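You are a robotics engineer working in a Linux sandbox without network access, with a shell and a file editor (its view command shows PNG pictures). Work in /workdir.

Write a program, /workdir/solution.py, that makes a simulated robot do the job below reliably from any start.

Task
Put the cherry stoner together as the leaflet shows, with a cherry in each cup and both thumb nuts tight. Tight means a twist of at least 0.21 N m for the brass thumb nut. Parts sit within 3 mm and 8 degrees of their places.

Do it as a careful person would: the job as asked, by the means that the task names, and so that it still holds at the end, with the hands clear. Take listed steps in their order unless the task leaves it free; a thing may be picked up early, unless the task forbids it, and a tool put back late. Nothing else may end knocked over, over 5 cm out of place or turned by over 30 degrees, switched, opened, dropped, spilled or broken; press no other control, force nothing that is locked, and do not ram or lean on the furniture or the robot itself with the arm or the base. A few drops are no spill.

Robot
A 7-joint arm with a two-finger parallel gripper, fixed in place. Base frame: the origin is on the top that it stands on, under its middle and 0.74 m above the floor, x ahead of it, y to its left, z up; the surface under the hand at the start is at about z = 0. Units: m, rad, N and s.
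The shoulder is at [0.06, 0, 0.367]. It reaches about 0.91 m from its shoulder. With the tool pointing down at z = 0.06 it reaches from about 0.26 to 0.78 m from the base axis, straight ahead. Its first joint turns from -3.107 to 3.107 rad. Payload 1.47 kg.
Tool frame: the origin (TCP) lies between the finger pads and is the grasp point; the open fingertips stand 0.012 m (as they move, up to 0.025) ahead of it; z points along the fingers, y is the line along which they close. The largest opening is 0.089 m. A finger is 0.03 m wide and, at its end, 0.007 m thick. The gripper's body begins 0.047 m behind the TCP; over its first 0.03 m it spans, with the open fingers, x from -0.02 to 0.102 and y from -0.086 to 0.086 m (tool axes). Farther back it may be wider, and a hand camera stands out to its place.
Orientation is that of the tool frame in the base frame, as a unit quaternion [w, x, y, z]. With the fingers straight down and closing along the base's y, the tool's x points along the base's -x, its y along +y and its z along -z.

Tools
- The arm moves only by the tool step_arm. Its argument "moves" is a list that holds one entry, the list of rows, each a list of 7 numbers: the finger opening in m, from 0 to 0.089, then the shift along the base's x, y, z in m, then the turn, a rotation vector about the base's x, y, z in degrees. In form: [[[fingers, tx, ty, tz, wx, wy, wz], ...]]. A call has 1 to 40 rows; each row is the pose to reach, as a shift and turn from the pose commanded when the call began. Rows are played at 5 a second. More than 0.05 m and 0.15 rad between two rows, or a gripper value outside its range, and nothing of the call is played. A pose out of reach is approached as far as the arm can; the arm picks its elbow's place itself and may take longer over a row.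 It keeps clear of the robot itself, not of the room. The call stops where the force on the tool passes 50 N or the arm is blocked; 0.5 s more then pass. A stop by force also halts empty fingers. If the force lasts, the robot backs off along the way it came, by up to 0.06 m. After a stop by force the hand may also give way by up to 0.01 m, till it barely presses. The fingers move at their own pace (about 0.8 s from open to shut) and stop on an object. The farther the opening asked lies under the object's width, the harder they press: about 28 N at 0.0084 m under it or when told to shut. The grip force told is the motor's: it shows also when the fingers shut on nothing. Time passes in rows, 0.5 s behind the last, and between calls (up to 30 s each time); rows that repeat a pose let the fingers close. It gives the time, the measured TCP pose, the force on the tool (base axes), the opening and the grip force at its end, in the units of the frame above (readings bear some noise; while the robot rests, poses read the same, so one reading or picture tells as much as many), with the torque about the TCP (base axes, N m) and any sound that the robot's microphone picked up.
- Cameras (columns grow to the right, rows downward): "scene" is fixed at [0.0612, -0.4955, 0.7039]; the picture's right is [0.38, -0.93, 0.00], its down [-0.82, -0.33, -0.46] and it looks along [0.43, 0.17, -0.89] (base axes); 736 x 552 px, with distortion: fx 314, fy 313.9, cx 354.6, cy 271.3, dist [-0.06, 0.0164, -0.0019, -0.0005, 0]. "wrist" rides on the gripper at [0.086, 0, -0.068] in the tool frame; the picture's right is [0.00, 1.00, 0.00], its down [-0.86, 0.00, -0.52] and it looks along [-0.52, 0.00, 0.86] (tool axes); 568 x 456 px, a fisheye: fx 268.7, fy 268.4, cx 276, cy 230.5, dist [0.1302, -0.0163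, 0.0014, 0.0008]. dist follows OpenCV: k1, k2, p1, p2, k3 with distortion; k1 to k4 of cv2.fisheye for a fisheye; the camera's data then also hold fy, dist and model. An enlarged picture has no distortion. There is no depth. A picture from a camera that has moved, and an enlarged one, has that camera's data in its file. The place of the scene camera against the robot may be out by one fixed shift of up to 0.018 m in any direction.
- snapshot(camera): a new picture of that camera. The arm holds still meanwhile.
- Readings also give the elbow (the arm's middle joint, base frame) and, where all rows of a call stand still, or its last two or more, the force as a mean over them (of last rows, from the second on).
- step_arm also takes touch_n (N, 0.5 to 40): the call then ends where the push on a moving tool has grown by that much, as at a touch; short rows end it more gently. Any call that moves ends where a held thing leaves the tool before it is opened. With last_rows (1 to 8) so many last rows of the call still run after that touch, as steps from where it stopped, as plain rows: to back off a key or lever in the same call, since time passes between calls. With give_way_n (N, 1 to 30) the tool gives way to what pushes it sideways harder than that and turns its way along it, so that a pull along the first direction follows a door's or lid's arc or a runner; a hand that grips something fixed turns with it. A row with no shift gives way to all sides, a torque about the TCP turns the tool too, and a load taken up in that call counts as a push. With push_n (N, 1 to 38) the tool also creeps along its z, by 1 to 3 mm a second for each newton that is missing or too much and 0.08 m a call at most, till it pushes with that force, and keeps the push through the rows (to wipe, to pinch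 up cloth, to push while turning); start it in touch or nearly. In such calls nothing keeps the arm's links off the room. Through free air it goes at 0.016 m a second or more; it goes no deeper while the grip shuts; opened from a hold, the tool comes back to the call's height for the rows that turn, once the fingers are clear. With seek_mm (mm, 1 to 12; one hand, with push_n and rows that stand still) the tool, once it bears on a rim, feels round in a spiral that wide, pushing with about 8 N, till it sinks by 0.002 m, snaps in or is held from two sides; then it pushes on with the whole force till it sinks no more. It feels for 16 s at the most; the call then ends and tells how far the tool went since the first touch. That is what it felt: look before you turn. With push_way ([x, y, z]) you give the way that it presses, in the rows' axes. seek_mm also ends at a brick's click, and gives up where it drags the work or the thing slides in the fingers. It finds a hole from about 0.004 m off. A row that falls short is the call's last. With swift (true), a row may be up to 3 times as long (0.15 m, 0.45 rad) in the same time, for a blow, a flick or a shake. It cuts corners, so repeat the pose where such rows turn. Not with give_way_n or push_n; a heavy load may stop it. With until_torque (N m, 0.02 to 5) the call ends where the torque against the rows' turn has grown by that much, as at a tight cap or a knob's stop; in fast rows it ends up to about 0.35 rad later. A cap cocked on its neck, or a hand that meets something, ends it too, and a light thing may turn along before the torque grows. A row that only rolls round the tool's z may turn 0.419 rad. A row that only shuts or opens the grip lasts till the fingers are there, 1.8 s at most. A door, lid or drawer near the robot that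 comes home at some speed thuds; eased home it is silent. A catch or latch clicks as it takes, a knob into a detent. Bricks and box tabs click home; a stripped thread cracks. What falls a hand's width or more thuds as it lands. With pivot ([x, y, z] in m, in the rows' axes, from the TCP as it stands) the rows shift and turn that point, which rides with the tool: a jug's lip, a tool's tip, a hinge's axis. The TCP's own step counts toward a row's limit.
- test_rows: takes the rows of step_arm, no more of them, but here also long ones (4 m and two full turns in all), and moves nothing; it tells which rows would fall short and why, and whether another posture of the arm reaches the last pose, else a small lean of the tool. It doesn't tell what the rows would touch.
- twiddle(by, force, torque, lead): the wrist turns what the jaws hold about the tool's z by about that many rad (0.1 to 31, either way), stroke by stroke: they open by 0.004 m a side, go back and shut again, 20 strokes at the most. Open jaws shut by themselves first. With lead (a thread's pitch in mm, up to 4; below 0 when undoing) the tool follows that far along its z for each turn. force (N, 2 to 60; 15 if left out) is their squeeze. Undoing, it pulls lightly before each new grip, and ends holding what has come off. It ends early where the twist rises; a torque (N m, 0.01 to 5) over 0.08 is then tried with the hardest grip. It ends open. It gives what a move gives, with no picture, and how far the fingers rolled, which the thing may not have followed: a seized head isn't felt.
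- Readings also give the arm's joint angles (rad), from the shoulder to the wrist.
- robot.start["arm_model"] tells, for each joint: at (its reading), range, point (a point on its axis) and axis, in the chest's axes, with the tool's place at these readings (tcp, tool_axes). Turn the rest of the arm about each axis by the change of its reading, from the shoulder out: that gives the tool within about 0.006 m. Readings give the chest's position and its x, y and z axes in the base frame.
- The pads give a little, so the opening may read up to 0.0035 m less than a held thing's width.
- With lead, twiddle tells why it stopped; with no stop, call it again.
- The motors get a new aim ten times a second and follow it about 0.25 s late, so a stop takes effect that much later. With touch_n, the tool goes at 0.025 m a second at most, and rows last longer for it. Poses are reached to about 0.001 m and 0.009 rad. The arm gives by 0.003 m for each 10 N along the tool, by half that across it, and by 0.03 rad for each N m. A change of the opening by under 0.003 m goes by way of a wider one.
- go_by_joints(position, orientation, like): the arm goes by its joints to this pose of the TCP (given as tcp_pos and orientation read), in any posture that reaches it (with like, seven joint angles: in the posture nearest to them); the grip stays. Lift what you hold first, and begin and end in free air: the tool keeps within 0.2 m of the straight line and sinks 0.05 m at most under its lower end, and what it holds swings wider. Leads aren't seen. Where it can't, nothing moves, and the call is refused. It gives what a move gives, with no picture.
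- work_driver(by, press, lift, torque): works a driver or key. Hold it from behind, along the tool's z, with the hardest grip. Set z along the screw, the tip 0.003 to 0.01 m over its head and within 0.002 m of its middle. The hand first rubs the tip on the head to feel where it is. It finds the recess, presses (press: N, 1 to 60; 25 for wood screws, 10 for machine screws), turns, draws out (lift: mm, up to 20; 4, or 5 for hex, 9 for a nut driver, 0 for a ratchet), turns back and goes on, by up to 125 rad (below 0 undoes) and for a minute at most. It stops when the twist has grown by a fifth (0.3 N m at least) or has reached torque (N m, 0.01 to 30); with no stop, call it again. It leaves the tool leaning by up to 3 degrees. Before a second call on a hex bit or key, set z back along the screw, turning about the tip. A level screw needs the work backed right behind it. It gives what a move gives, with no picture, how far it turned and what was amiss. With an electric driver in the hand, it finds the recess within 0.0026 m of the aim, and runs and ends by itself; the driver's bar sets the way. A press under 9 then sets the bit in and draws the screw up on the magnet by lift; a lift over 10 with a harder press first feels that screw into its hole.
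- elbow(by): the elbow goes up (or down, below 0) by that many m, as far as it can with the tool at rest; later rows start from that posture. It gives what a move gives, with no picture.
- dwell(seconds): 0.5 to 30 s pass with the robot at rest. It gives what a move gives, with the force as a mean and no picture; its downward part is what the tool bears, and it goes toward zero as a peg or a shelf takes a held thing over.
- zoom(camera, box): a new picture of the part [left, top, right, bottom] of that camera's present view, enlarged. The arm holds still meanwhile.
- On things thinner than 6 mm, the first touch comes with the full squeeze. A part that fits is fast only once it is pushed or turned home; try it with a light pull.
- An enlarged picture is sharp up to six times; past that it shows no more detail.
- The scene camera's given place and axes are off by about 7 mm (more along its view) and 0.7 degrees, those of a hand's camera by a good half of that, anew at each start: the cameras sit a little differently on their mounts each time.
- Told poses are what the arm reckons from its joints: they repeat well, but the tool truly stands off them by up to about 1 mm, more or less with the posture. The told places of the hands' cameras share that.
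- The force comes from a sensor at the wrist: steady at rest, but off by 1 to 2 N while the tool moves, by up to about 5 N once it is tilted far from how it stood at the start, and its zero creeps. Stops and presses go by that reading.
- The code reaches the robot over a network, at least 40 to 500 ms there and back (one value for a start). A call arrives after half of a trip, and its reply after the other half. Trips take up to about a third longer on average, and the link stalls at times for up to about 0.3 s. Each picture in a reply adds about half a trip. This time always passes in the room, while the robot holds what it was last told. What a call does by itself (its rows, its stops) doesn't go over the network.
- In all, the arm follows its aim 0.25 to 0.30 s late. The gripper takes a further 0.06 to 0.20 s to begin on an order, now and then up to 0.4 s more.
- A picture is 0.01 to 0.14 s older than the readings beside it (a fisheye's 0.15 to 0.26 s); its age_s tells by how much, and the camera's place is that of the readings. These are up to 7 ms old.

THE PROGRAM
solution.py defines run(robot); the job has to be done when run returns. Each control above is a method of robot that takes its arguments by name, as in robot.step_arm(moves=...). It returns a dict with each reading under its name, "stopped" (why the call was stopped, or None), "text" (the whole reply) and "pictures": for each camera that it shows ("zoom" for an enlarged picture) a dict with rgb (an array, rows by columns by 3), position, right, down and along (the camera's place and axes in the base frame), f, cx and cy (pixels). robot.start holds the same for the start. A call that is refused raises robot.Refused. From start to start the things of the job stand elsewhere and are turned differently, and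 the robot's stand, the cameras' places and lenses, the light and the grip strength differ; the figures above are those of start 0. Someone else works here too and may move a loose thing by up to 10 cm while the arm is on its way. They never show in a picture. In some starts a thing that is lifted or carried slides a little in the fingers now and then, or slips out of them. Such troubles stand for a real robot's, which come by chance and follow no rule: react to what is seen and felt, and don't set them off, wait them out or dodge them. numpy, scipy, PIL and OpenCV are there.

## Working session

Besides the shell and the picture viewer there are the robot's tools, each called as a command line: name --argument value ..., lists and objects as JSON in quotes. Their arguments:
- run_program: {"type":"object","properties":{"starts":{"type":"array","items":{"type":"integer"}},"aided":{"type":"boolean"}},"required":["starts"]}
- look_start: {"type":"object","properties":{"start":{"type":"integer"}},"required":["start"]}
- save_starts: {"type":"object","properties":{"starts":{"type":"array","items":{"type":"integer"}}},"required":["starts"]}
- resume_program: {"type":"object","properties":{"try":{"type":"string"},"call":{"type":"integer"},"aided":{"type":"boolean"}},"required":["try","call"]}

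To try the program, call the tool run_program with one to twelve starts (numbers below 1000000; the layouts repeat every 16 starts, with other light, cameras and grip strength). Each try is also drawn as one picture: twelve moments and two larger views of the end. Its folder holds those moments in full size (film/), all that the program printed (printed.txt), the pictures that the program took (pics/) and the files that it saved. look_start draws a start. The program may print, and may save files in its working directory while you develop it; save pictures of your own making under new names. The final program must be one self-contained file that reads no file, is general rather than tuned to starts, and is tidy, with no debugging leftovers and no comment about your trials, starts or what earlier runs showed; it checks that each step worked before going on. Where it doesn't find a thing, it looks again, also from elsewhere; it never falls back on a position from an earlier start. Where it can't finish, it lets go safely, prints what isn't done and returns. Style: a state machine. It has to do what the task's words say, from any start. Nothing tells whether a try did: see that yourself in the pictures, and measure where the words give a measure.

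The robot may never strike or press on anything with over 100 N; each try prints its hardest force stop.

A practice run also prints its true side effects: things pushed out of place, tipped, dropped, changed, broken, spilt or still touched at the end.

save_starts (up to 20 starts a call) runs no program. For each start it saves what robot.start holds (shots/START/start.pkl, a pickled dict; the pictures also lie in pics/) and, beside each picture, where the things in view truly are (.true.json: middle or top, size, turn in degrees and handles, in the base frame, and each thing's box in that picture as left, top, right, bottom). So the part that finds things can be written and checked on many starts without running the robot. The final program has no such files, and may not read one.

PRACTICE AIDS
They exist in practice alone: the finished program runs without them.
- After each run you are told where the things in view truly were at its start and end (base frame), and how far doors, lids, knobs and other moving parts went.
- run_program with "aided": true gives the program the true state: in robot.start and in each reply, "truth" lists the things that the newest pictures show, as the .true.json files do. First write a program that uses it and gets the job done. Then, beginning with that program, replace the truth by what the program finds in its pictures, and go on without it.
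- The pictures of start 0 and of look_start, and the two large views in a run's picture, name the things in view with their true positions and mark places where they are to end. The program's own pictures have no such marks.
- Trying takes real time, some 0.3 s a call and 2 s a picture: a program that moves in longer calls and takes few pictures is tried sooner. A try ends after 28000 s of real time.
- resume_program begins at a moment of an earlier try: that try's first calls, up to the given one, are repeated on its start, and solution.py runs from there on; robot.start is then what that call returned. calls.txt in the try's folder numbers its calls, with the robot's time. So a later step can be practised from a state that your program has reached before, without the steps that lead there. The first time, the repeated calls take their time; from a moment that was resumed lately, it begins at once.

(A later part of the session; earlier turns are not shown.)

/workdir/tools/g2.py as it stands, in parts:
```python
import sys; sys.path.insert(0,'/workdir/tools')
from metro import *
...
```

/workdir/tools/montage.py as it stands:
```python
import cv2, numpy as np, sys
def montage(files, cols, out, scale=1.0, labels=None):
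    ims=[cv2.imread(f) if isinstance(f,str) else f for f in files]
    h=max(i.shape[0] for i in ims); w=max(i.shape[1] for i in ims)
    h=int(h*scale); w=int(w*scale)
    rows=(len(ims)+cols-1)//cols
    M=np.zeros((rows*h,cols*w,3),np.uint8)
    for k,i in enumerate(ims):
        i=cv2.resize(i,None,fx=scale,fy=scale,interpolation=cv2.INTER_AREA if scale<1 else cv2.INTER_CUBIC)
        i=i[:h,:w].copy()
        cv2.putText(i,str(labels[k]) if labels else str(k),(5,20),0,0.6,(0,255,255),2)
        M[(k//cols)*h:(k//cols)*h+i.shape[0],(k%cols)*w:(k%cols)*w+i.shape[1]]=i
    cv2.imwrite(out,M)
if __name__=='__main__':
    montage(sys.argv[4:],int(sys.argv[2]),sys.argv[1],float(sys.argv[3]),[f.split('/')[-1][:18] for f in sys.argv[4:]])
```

View /workdir/viz/a.png

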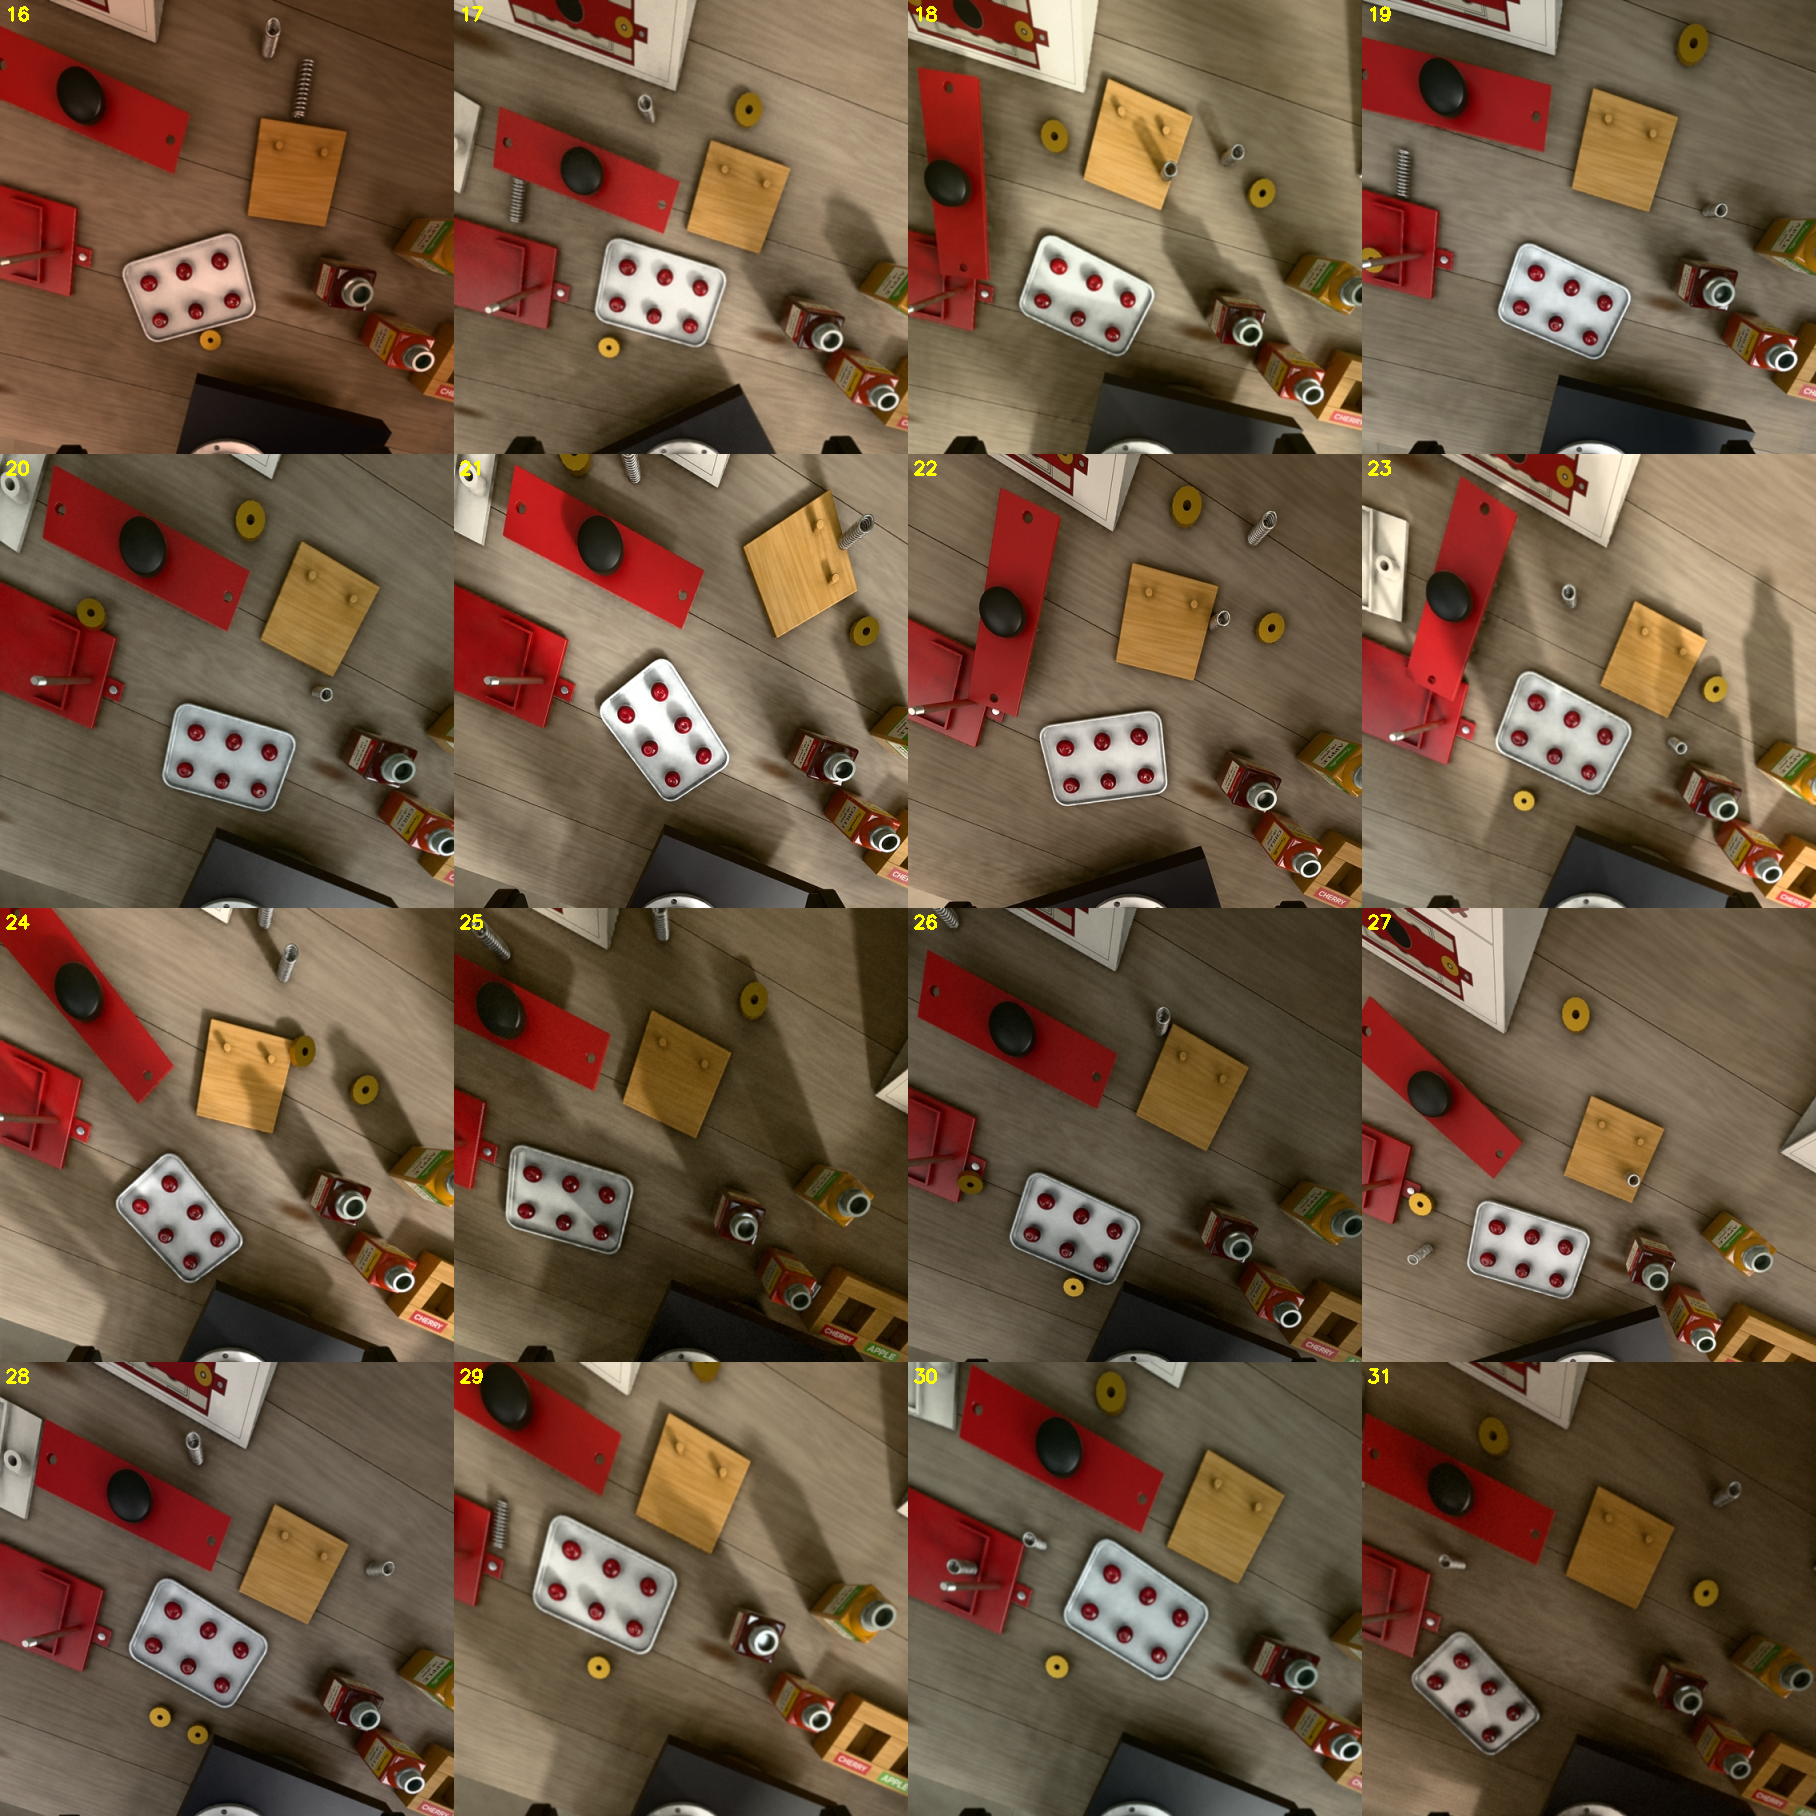

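```bash
cd /workdir && mkdir -p src
cat > src/a_geom.py <<'E'
"""Assembles the six-cherry stoner as its leaflet shows.

The hand camera finds every part by colour and then by fitting the part's edges. Grips and paths are chosen
with a box model of the hand. A state machine takes the parts through the leaflet's steps and checks each one.
Lengths are in metres unless a name or a table says millimetres; poses are 4 x 4 matrices in the base frame.
"""
import itertools

import cv2
import numpy as np
from scipy.spatial.transform import Rotation
import pickle, time, os, sys  #D

MM = 0.001
UP = np.array([0.0, 0.0, 1.0])


# ---------------------------------------------------------------- poses

def pose(position=(0, 0, 0), turn=(0, 0, 0)):
    """A pose from a position and a rotation vector or matrix."""
    turn = np.asarray(turn, float)
    out = np.eye(4)
    out[:3, :3] = (Rotation.from_matrix(turn) if turn.ndim == 2 else Rotation.from_rotvec(turn)).as_matrix()
    out[:3, 3] = position
    return out


def flat(x, y, z=0.0, yaw=0.0):
    return pose((x, y, z), (0, 0, yaw))


def raised(frame, height):
    return flat(0, 0, height) @ frame


def inverse(frame):
    out = np.eye(4)
    out[:3, :3] = frame[:3, :3].T
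    out[:3, 3] = -frame[:3, 3] @ frame[:3, :3]
    return out


def apply(frame, points):
    return np.asarray(points, float) @ frame[:3, :3].T + frame[:3, 3]


def turn_of(matrix):
    return Rotation.from_matrix(matrix[:3, :3]).as_rotvec()


def yaw_of(frame):
    return float(np.arctan2(frame[1, 0], frame[0, 0]))


def lean_of(frame):
    return float(np.arccos(np.clip(frame[2, 2], -1, 1)))


def distance(a, b):
    return float(np.linalg.norm(a[:3, 3] - b[:3, 3]))


def unit(v):
    return v / (np.linalg.norm(v, axis=-1, keepdims=True) + 1e-12)


def wrap(angle):
    return (angle + np.pi) % (2 * np.pi) - np.pi


def turn_between(a, b):
    """The smallest rotation vector that takes direction a to direction b."""
    return unit(np.cross(a, b)) * np.arctan2(np.linalg.norm(np.cross(a, b)), a @ b)


# ---------------------------------------------------------------- shapes

class Shape:
    """A rigid thing made of boxes and upright cylinders, with the edges that a camera sees of it. Built in mm."""

    def __init__(self):
        self.boxes, self.cylinders, self.rods, self.balls = [], [], [], []
        self.edges = np.zeros((0, 4, 3))
        self.cloud = np.zeros((0, 3))

    def _edge(self, points, tangent, face_a=UP, face_b=-UP):
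        """Edge samples; one counts where just one of its two faces is turned to the camera."""
        rows = np.broadcast_arrays(np.asarray(points) * MM, tangent, face_a, face_b)
        self.edges = np.concatenate([self.edges, np.stack(rows, 1)])

    def box(self, xs, ys, zs, seen=True, trim=2.0, grain=5.0):
        span = np.sort(np.array([xs, ys, zs], float), 1)
        self.boxes.append(span.T * MM)
        axes = [np.linspace(a, b, int(np.ceil((b - a) / grain)) + 1) for a, b in span]
        grid = np.stack(np.meshgrid(*axes), -1).reshape(-1, 3)
        skin = np.any((grid[:, :2] == span[:2, 0]) | (grid[:, :2] == span[:2, 1]), 1) | (grid[:, 2] == span[2, 1])
        self.cloud = np.vstack([self.cloud, grid[skin] * MM])
        for along, (i, j) in ((0, (1, 2)), (1, (0, 2)), (2, (0, 1))):
            a, b = span[along] + (trim, -trim)
            if not seen or b - a < 6:
                continue
            for side_i, side_j in itertools.product((0, 1), repeat=2):
                points = np.zeros((int(np.clip((b - a) / 6, 3, 24)), 3))
                points[:, along] = np.linspace(a, b, len(points))
                points[:, i], points[:, j] = span[i, side_i], span[j, side_j]
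                eye = np.eye(3)
                self._edge(points, eye[along], eye[i] * (2 * side_i - 1), eye[j] * (2 * side_j - 1))
        return self

    def circle(self, x, y, z, radius, count=16, rim=0):
        """A level circle; with rim (1 on top, -1 below) it counts only as a cylinder's outline."""
        angle = np.arange(count) * 2 * np.pi / count
        out = np.c_[np.cos(angle), np.sin(angle), 0 * angle]
        faces = (out, rim * UP) if rim else ()
        self._edge((x, y, z) + radius * out, np.cross(UP, out), *faces)
        return self

    def cylinder(self, x, y, radius, z0, z1, seen=True):
        self.cylinders.append(np.array([x, y, radius, z0, z1]) * MM)
        if seen:
            self.rods.append(self.cylinders[-1])
        angle = np.linspace(0, 2 * np.pi, int(max(8, radius * 1.6)), endpoint=False)
        rings = [(radius, z) for z in np.linspace(z0, z1, int(np.ceil((z1 - z0) / 4)) + 1)] + [(radius / 2, z1)]
        points = [np.c_[x + r * np.cos(angle), y + r * np.sin(angle), z + 0 * angle] for r, z in rings]
        self.cloud = np.vstack([self.cloud, np.vstack(points) * MM])
        return self

    def ball(self, radius):
        self.balls.append(radius * MM)
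        k = np.arange(120) + 0.5
        z = 1 - k / 60
        self.cloud = np.c_[np.sqrt(1 - z * z) * np.cos(2.4 * k), np.sqrt(1 - z * z) * np.sin(2.4 * k), z] * radius * MM
        return self

    def outline(self, eye):
        """Points and tangents of the edges that a camera at eye (own frame) sees."""
        points, tangents, face_a, face_b = self.edges.transpose(1, 0, 2)
        keep = np.sum(face_a * (eye - points), 1) * np.sum(face_b * (eye - points), 1) < 0
        points, tangents = [points[keep]], [tangents[keep]]
        for x, y, radius, z0, z1 in self.rods:
            reach = np.hypot(eye[0] - x, eye[1] - y)
            if reach > 2 * radius:
                z = np.linspace(z0, z1, int(np.clip((z1 - z0) / (3 * MM), 4, 14)) + 2)[1:-1]
                for side in (-1, 1):
                    angle = np.arctan2(eye[1] - y, eye[0] - x) + side * np.arccos(radius / reach)
                    points.append(np.c_[0 * z + x + radius * np.cos(angle), 0 * z + y + radius * np.sin(angle), z])
                    tangents.append(np.tile(UP, (len(z), 1)))
        for radius in self.balls:
            a = unit(np.cross(eye, (0.3, 1.0, 0.0)))
            angle = np.arange(32)[:, None] * np.pi / 16
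            out = a * np.cos(angle) + np.cross(unit(eye), a) * np.sin(angle)
            points.append(radius * out)
            tangents.append(np.cross(unit(eye), out))
        points, tangents = np.vstack(points), np.vstack(tangents)
        clear = ~self.hides(eye, points, -0.2 * MM)
        return points[clear], tangents[clear]

    def hides(self, eye, points, margin=0.0):
        """Which points the solids, grown by margin, hide from eye (own frame)."""
        ray = eye - points + 1e-12
        hidden = np.zeros(len(points), bool)
        for low, high in self.boxes:
            a, b = (low - margin - points) / ray, (high + margin - points) / ray
            hidden |= np.maximum(np.minimum(a, b).max(1), 0) < np.minimum(np.maximum(a, b).min(1), 1)
        for x, y, radius, z0, z1 in self.cylinders:
            off = points[:, :2] - (x, y)
            a, b = np.sum(ray[:, :2] ** 2, 1), np.sum(off * ray[:, :2], 1)
            root = np.sqrt(np.maximum(b * b - a * (np.sum(off ** 2, 1) - (radius + margin) ** 2), 0))
            ends = (np.array([[z0 - margin], [z1 + margin]]) - points[:, 2]) / ray[:, 2]
            enter = np.maximum(np.maximum((-b - root) / a, ends.min(0)), 0)
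            hidden |= enter < np.minimum(np.minimum((-b + root) / a, ends.max(0)), 1)
        for radius in self.balls:
            share = np.clip(-np.sum(points * ray, 1) / np.sum(ray * ray, 1), 0, 1)
            hidden |= np.linalg.norm(points + share[:, None] * ray, axis=1) < radius + margin
        return hidden

    def gap_to(self, points):
        """The least distance from the solids to any of the points (own frame); below zero inside."""
        if not len(points):
            return 1.0
        offs = [np.abs(points - (low + high) / 2) - (high - low) / 2 for low, high in self.boxes]
        for x, y, radius, z0, z1 in self.cylinders:
            offs.append(np.c_[np.hypot(points[:, 0] - x, points[:, 1] - y) - radius,
                              np.abs(points[:, 2] - (z0 + z1) / 2) - (z1 - z0) / 2])
        offs += [np.linalg.norm(points, axis=1, keepdims=True) - radius for radius in self.balls]
        return min(float(np.min(np.sqrt(np.sum(np.maximum(o, 0) ** 2, 1)) + np.minimum(o.max(1), 0))) for o in offs)


POST_X, POST_TOP = 88.0, 144.0
CUPS = [(x, y) for x in (-38.0, 0.0, 38.0) for y in (-20.0, 20.0)]
SIDES = (-1, 1)


def add_pocket(shape, z0, z1, seen):
    for side in SIDES:
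        shape.box((65 * side, 68 * side), (-48, 48), (z0, z1), seen=False)
        for other in SIDES:
            shape.box((30.5 * side, 68 * side), (45 * other, 48 * other), (z0, z1), seen=seen)


def base_shape():
    shape = Shape().box((-104, 104), (-57, 57), (0, 10))
    add_pocket(shape, 10, 17.5, False)
    for side in SIDES:
        shape.box((104 * side, 127 * side), (-11.7, 11.7), (0, 4))
        shape.cylinder(POST_X * side, 0, 3.95, 10, POST_TOP - 1.5).circle(POST_X * side, 0, POST_TOP - 1.5, 4, 12, 1)
    return shape


def plate_shape():
    shape = Shape().box((-100, 100), (-49, 49), (0, 6))
    add_pocket(shape, 6, 12, True)
    for side in SIDES:
        shape.cylinder(POST_X * side, 0, 9, 6, 24, seen=False)
        shape.circle(POST_X * side, 0, 24, 9, 20, 1).circle(POST_X * side, 0, 24, 4.5, 24)
    for x, y in CUPS:
        shape.cylinder(x, y, 13.5, 6, 12.4, seen=False)
    return shape


def head_shape():
    shape = Shape().box((-100, 100), (-29, 29), (36.5, 43.6)).cylinder(0, 0, 21, 52, 73, seen=False)
    for side in SIDES:
        shape.circle(POST_X * side, 0, 43.6, 4.75, 20)
    for x, y in CUPS:
        shape.cylinder(x, y, 3, 0, 36.5, seen=False)
    return shape


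def walled_shape(height, trim):
    shape = Shape()
    for side in SIDES:
        shape.box((-64, 64), (41.4 * side, 44 * side), (0, height), trim=trim)
        shape.box((61.4 * side, 64 * side), (-44, 44), (0, height), trim=trim)
    return shape


def tube_shape(radius, bore, length):
    shape = Shape().cylinder(0, 0, radius, -length / 2, length / 2)
    for side in SIDES:
        shape.circle(0, 0, side * length / 2, radius, 32, side)
    return shape.circle(0, 0, length / 2, bore, 20) if bore else shape


LEAFLET_LEAN = np.radians(65)
SHAPES = {
    "base": base_shape(), "plate": plate_shape(), "head": head_shape(),
    "tub": walled_shape(36, 8).box((-63, 63), (-43, 43), (0, 2), seen=False), "guard": walled_shape(28, 4),
    "nut": tube_shape(14.9, 4.3, 15), "spring": tube_shape(7.8, 0, 50), "cherry": Shape().ball(11.4),
    "dish": Shape().box((-80, 80), (-55, 55), (0, 3), seen=False),
    "board": Shape().box((-50, 50), (-50, 50), (0, 12)),
    "bottle": Shape().cylinder(0, 0, 32, 0, 100, seen=False).cylinder(0, 0, 17, 100, 128, seen=False),
    "leaflet": Shape().box((-210, 210), (0, 292), (-3, 0), grain=10),
}
for sign in SIDES:
    SHAPES["dish"].box((-78, 78), (52 * sign, 57 * sign), (0, 12), seen=False)
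    SHAPES["dish"].box((77 * sign, 82 * sign), (-53, 53), (0, 12), seen=False)
E
cat > tools/off.py <<'E'
import sys,glob,json,pickle,cv2,numpy as np
sys.path.insert(0,'/workdir/tools')
from montage import montage
def load(*parts):
    g={}
    exec(compile(''.join(open(f).read() for p in parts for f in sorted(glob.glob(f'/workdir/src/{p}*.py'))),'sol','exec'),g); return g
def pic(f):
    j=json.load(open(f.replace('.png','.json'))); j['rgb']=cv2.imread(f)[...,::-1].copy(); return j
SURV=sorted(glob.glob('/workdir/runs/00[78]_start*'))
def truth(d):
    T=pickle.load(open(d+'/truth.pkl','rb')); return T
E
cat > tools/f1.py <<'E'
from off import *
g=load('a'); globals().update(g)
ims=[]
for d,i in((SURV[0],3),(SURV[0],8),(SURV[7],2),(SURV[7],6),(SURV[15],2),(SURV[15],7),(SURV[14],2),(SURV[9],6)):
    F=sorted(glob.glob(d+'/pics/*zoom.png')); A=[cv2.GaussianBlur(pic(f)['rgb'].astype(np.float32),(0,0),1)+8 for f in F]
    L=[np.dstack([np.log(a[...,0]/a[...,1]),np.log(a[...,1]/a[...,2]),np.log(a.mean(2))]) for a in A]
    t=np.median(np.concatenate([l[::4,::4].reshape(-1,3) for l in L]),0); print(d[-2:],t.round(2),[np.median(l.reshape(-1,3),0).round(2).tolist() for l in L[:4]])
    l=L[i]-t
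    ims+=[cv2.imread(F[i])]+[cv2.applyColorMap(np.clip(128+l[...,k]*s,0,255).astype(np.uint8),cv2.COLORMAP_TURBO) for k,s in((0,300),(1,300))]
montage(ims,6,'/workdir/viz/a.png',0.56)
E
cd tools && python3 f1.py
```

```text
16 [0.31 0.3  4.53] [[0.2800000011920929, 0.2800000011920929, 4.599999904632568], [0.3100000023841858, 0.28999999165534973, 4.590000152587891], [0.33000001311302185, 0.30000001192092896, 4.5], [0.3499999940395355, 0.3499999940395355, 4.329999923706055]]
16 [0.31 0.3  4.53] [[0.2800000011920929, 0.2800000011920929, 4.599999904632568], [0.3100000023841858, 0.28999999165534973, 4.590000152587891], [0.33000001311302185, 0.30000001192092896, 4.5], [0.3499999940395355, 0.3499999940395355, 4.329999923706055]]
23 [0.09 0.19 4.75] [[0.07999999821186066, 0.15000000596046448, 4.739999771118164], [0.12999999523162842, 0.1899999976158142, 4.53000020980835], [0.14000000059604645, 0.2199999988079071, 4.75], [0.14000000059604645, 0.2199999988079071, 4.71999979019165]]
23 [0.09 0.19 4.75] [[0.07999999821186066, 0.15000000596046448, 4.739999771118164], [0.12999999523162842, 0.1899999976158142, 4.53000020980835], [0.14000000059604645, 0.2199999988079071, 4.75], [0.14000000059604645, 0.2199999988079071, 4.71999979019165]]
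31 [0.21 0.36 4.22] [[0.20000000298023224, 0.3100000023841858, 4.389999866485596], [0.23000000417232513, 0.3700000047683716, 4.179999828338623], [0.25, 0.4699999988079071, 4.019999980926514], [0.25, 0.49000000953674316, 3.990000009536743]]
31 [0.21 0.36 4.22] [[0.20000000298023224, 0.3100000023841858, 4.389999866485596], [0.23000000417232513, 0.3700000047683716, 4.179999828338623], [0.25, 0.4699999988079071, 4.019999980926514], [0.25, 0.49000000953674316, 3.990000009536743]]
30 [0.05 0.17 4.63] [[0.05000000074505806, 0.1599999964237213, 4.739999771118164], [0.05999999865889549, 0.17000000178813934, 4.550000190734863], [0.07000000029802322, 0.1899999976158142, 4.519999980926514], [0.05999999865889549, 0.20000000298023224, 4.630000114440918]]
25 [0.15 0.3  4.4 ] [[0.12999999523162842, 0.25999999046325684, 4.360000133514404], [0.18000000715255737, 0.33000001311302185, 4.269999980926514], [0.18000000715255737, 0.4300000071525574, 4.179999828338623], [0.1899999976158142, 0.49000000953674316, 4.099999904632568]]
```

View /workdir/viz/a.png

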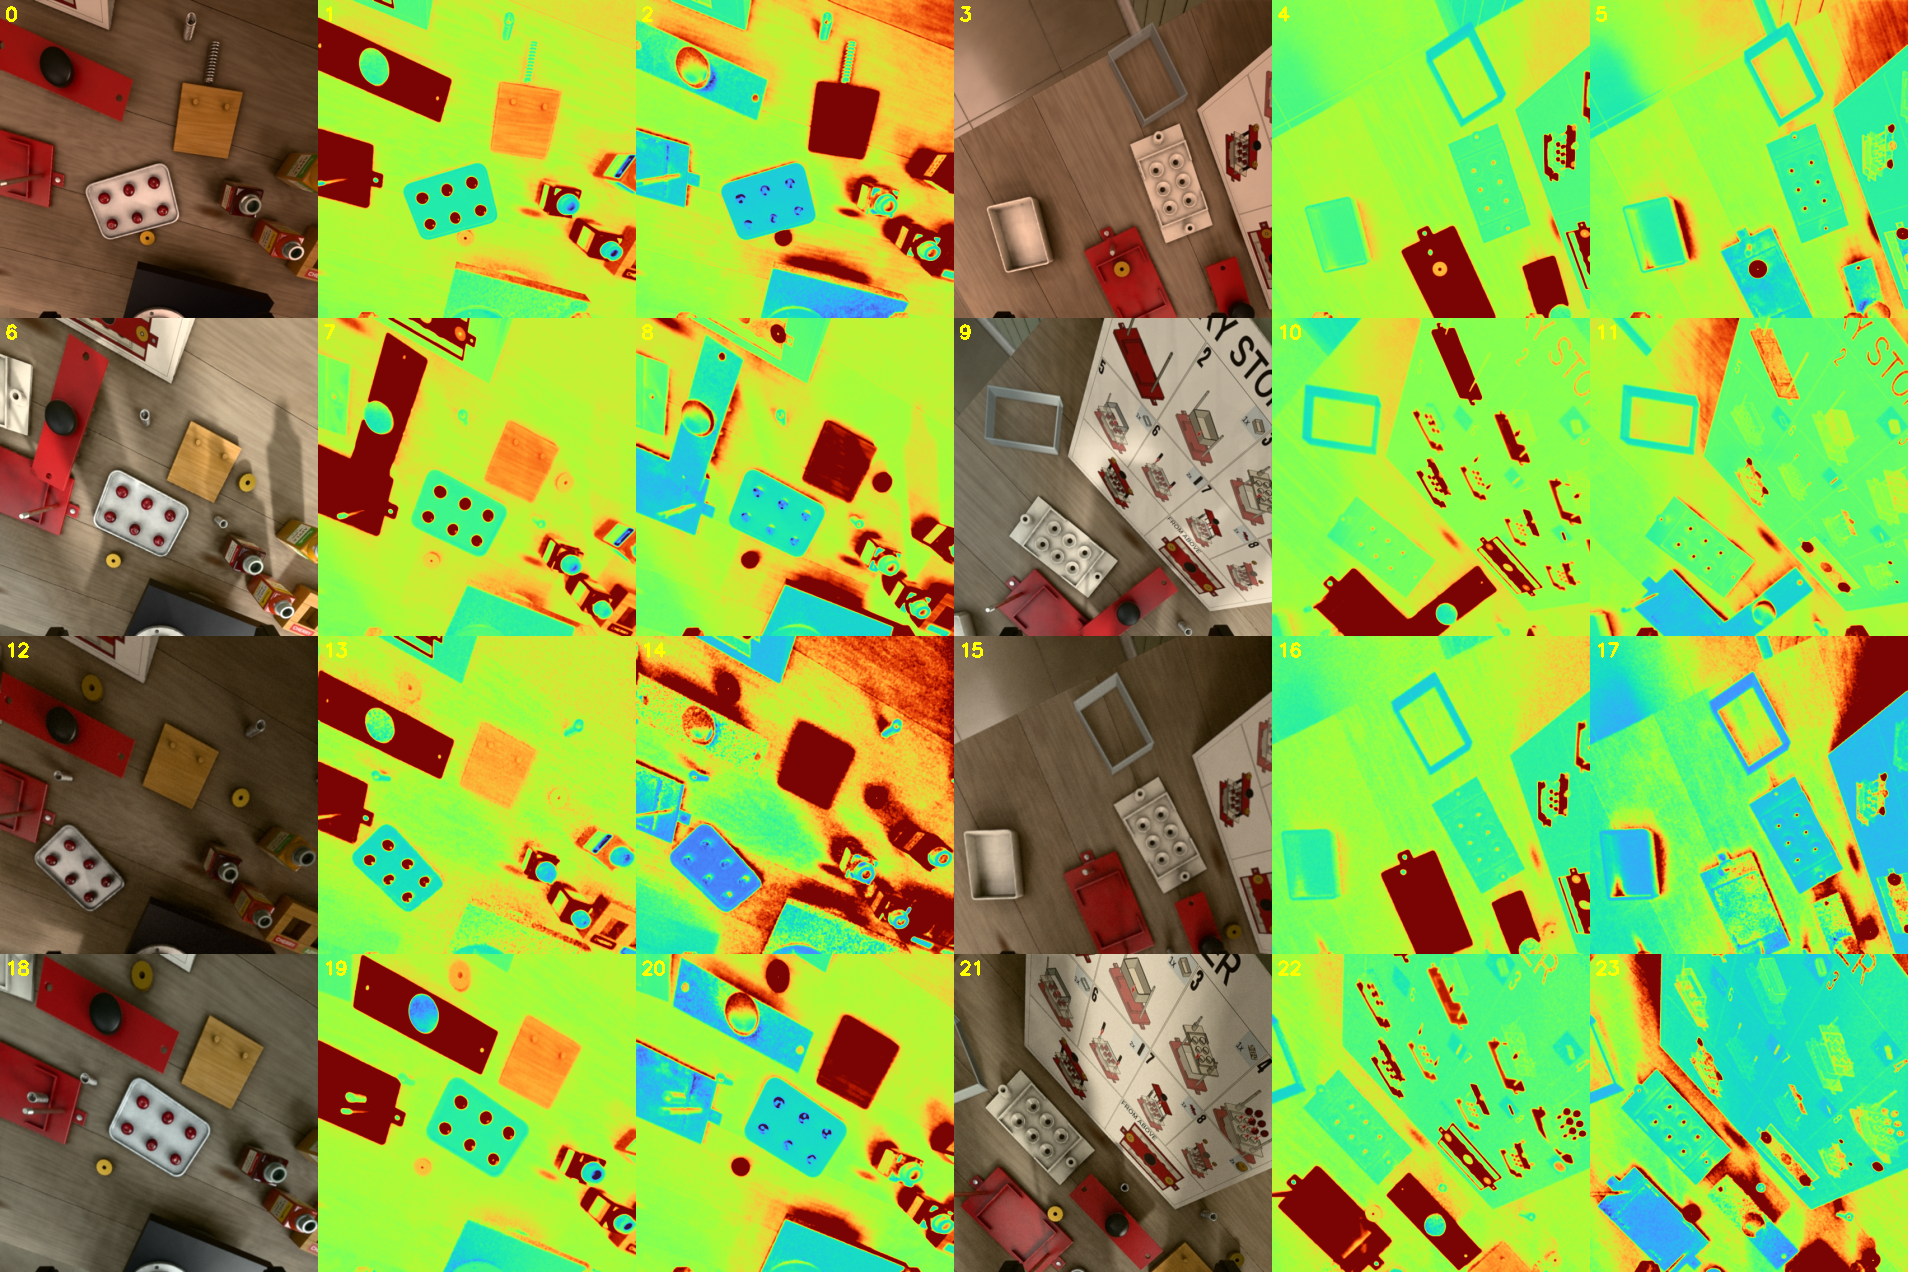

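```bash
cd /workdir && ls -la . src tools runs | head -80
```

```text
.:
total 48
drwxr-xr-x  9 agent agent 4096 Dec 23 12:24 .
drwxr-xr-x 22 root  root  4096 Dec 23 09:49 ..
drwxr-xr-x  2 agent agent 4096 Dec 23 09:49 pics
drwxr-xr-x 23 agent agent 4096 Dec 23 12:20 runs
drwxr-xr-x 18 agent agent 4096 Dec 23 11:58 shots
-rw-r--r--  1 agent agent 4219 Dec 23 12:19 solution.py
drwxr-xr-x  2 agent agent 4096 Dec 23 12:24 src
drwxr-xr-x  3 agent agent 4096 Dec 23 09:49 start0
drwxr-xr-x  2 agent agent 4096 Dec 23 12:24 tools
drwxr-xr-x  2 agent agent 4096 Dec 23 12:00 viz

runs:
total 92
drwxr-xr-x 23 agent agent 4096 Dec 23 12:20 .
drwxr-xr-x  9 agent agent 4096 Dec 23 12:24 ..
drwxr-xr-x  3 agent agent 4096 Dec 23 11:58 002_start1
drwxr-xr-x  4 agent agent 4096 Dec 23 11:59 003_start1
drwxr-xr-x  4 agent agent 4096 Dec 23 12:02 004_start0
drwxr-xr-x  4 agent agent 4096 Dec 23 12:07 005_start5
drwxr-xr-x  4 agent agent 4096 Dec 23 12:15 006_start6
drwxr-xr-x  4 agent agent 4096 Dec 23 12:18 007_start16
drwxr-xr-x  4 agent agent 4096 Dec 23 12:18 007_start17
drwxr-xr-x  4 agent agent 4096 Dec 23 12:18 007_start18
drwxr-xr-x  4 agent agent 4096 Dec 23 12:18 007_start19
drwxr-xr-x  4 agent agent 4096 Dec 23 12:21 008_start20
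drwxr-xr-x  4 agent agent 4096 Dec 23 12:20 008_start21
drwxr-xr-x  4 agent agent 4096 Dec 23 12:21 008_start22
drwxr-xr-x  4 agent agent 4096 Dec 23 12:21 008_start23
drwxr-xr-x  4 agent agent 4096 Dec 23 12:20 008_start24
drwxr-xr-x  4 agent agent 4096 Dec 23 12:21 008_start25
drwxr-xr-x  4 agent agent 4096 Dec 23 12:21 008_start26
drwxr-xr-x  4 agent agent 4096 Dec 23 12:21 008_start27
drwxr-xr-x  4 agent agent 4096 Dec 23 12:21 008_start28
drwxr-xr-x  4 agent agent 4096 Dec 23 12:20 008_start29
drwxr-xr-x  4 agent agent 4096 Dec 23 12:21 008_start30
drwxr-xr-x  4 agent agent 4096 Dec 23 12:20 008_start31

src:
total 20
drwxr-xr-x 2 agent agent  4096 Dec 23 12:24 .
drwxr-xr-x 9 agent agent  4096 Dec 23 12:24 ..
-rw-r--r-- 1 agent agent 11015 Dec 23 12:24 a_geom.py

tools:
total 56
drwxr-xr-x 2 agent agent 4096 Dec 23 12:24 .
drwxr-xr-x 9 agent agent 4096 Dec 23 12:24 ..
-rw-r--r-- 1 agent agent 3080 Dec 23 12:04 explib.py
-rw-r--r-- 1 agent agent  754 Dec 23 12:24 f1.py
-rw-r--r-- 1 agent agent 1095 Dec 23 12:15 g1.py
-rw-r--r-- 1 agent agent  586 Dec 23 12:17 g2.py
-rw-r--r-- 1 agent agent 1218 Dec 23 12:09 m1.py
-rw-r--r-- 1 agent agent 4049 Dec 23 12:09 m2.py
-rw-r--r-- 1 agent agent 2633 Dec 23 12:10 m2pre.py
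-rw-r--r-- 1 agent agent  951 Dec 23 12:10 m3.py
-rw-r--r-- 1 agent agent 5434 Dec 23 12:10 metro.py
-rw-r--r-- 1 agent agent  830 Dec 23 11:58 montage.py
-rw-r--r-- 1 agent agent  505 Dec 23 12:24 off.py
```

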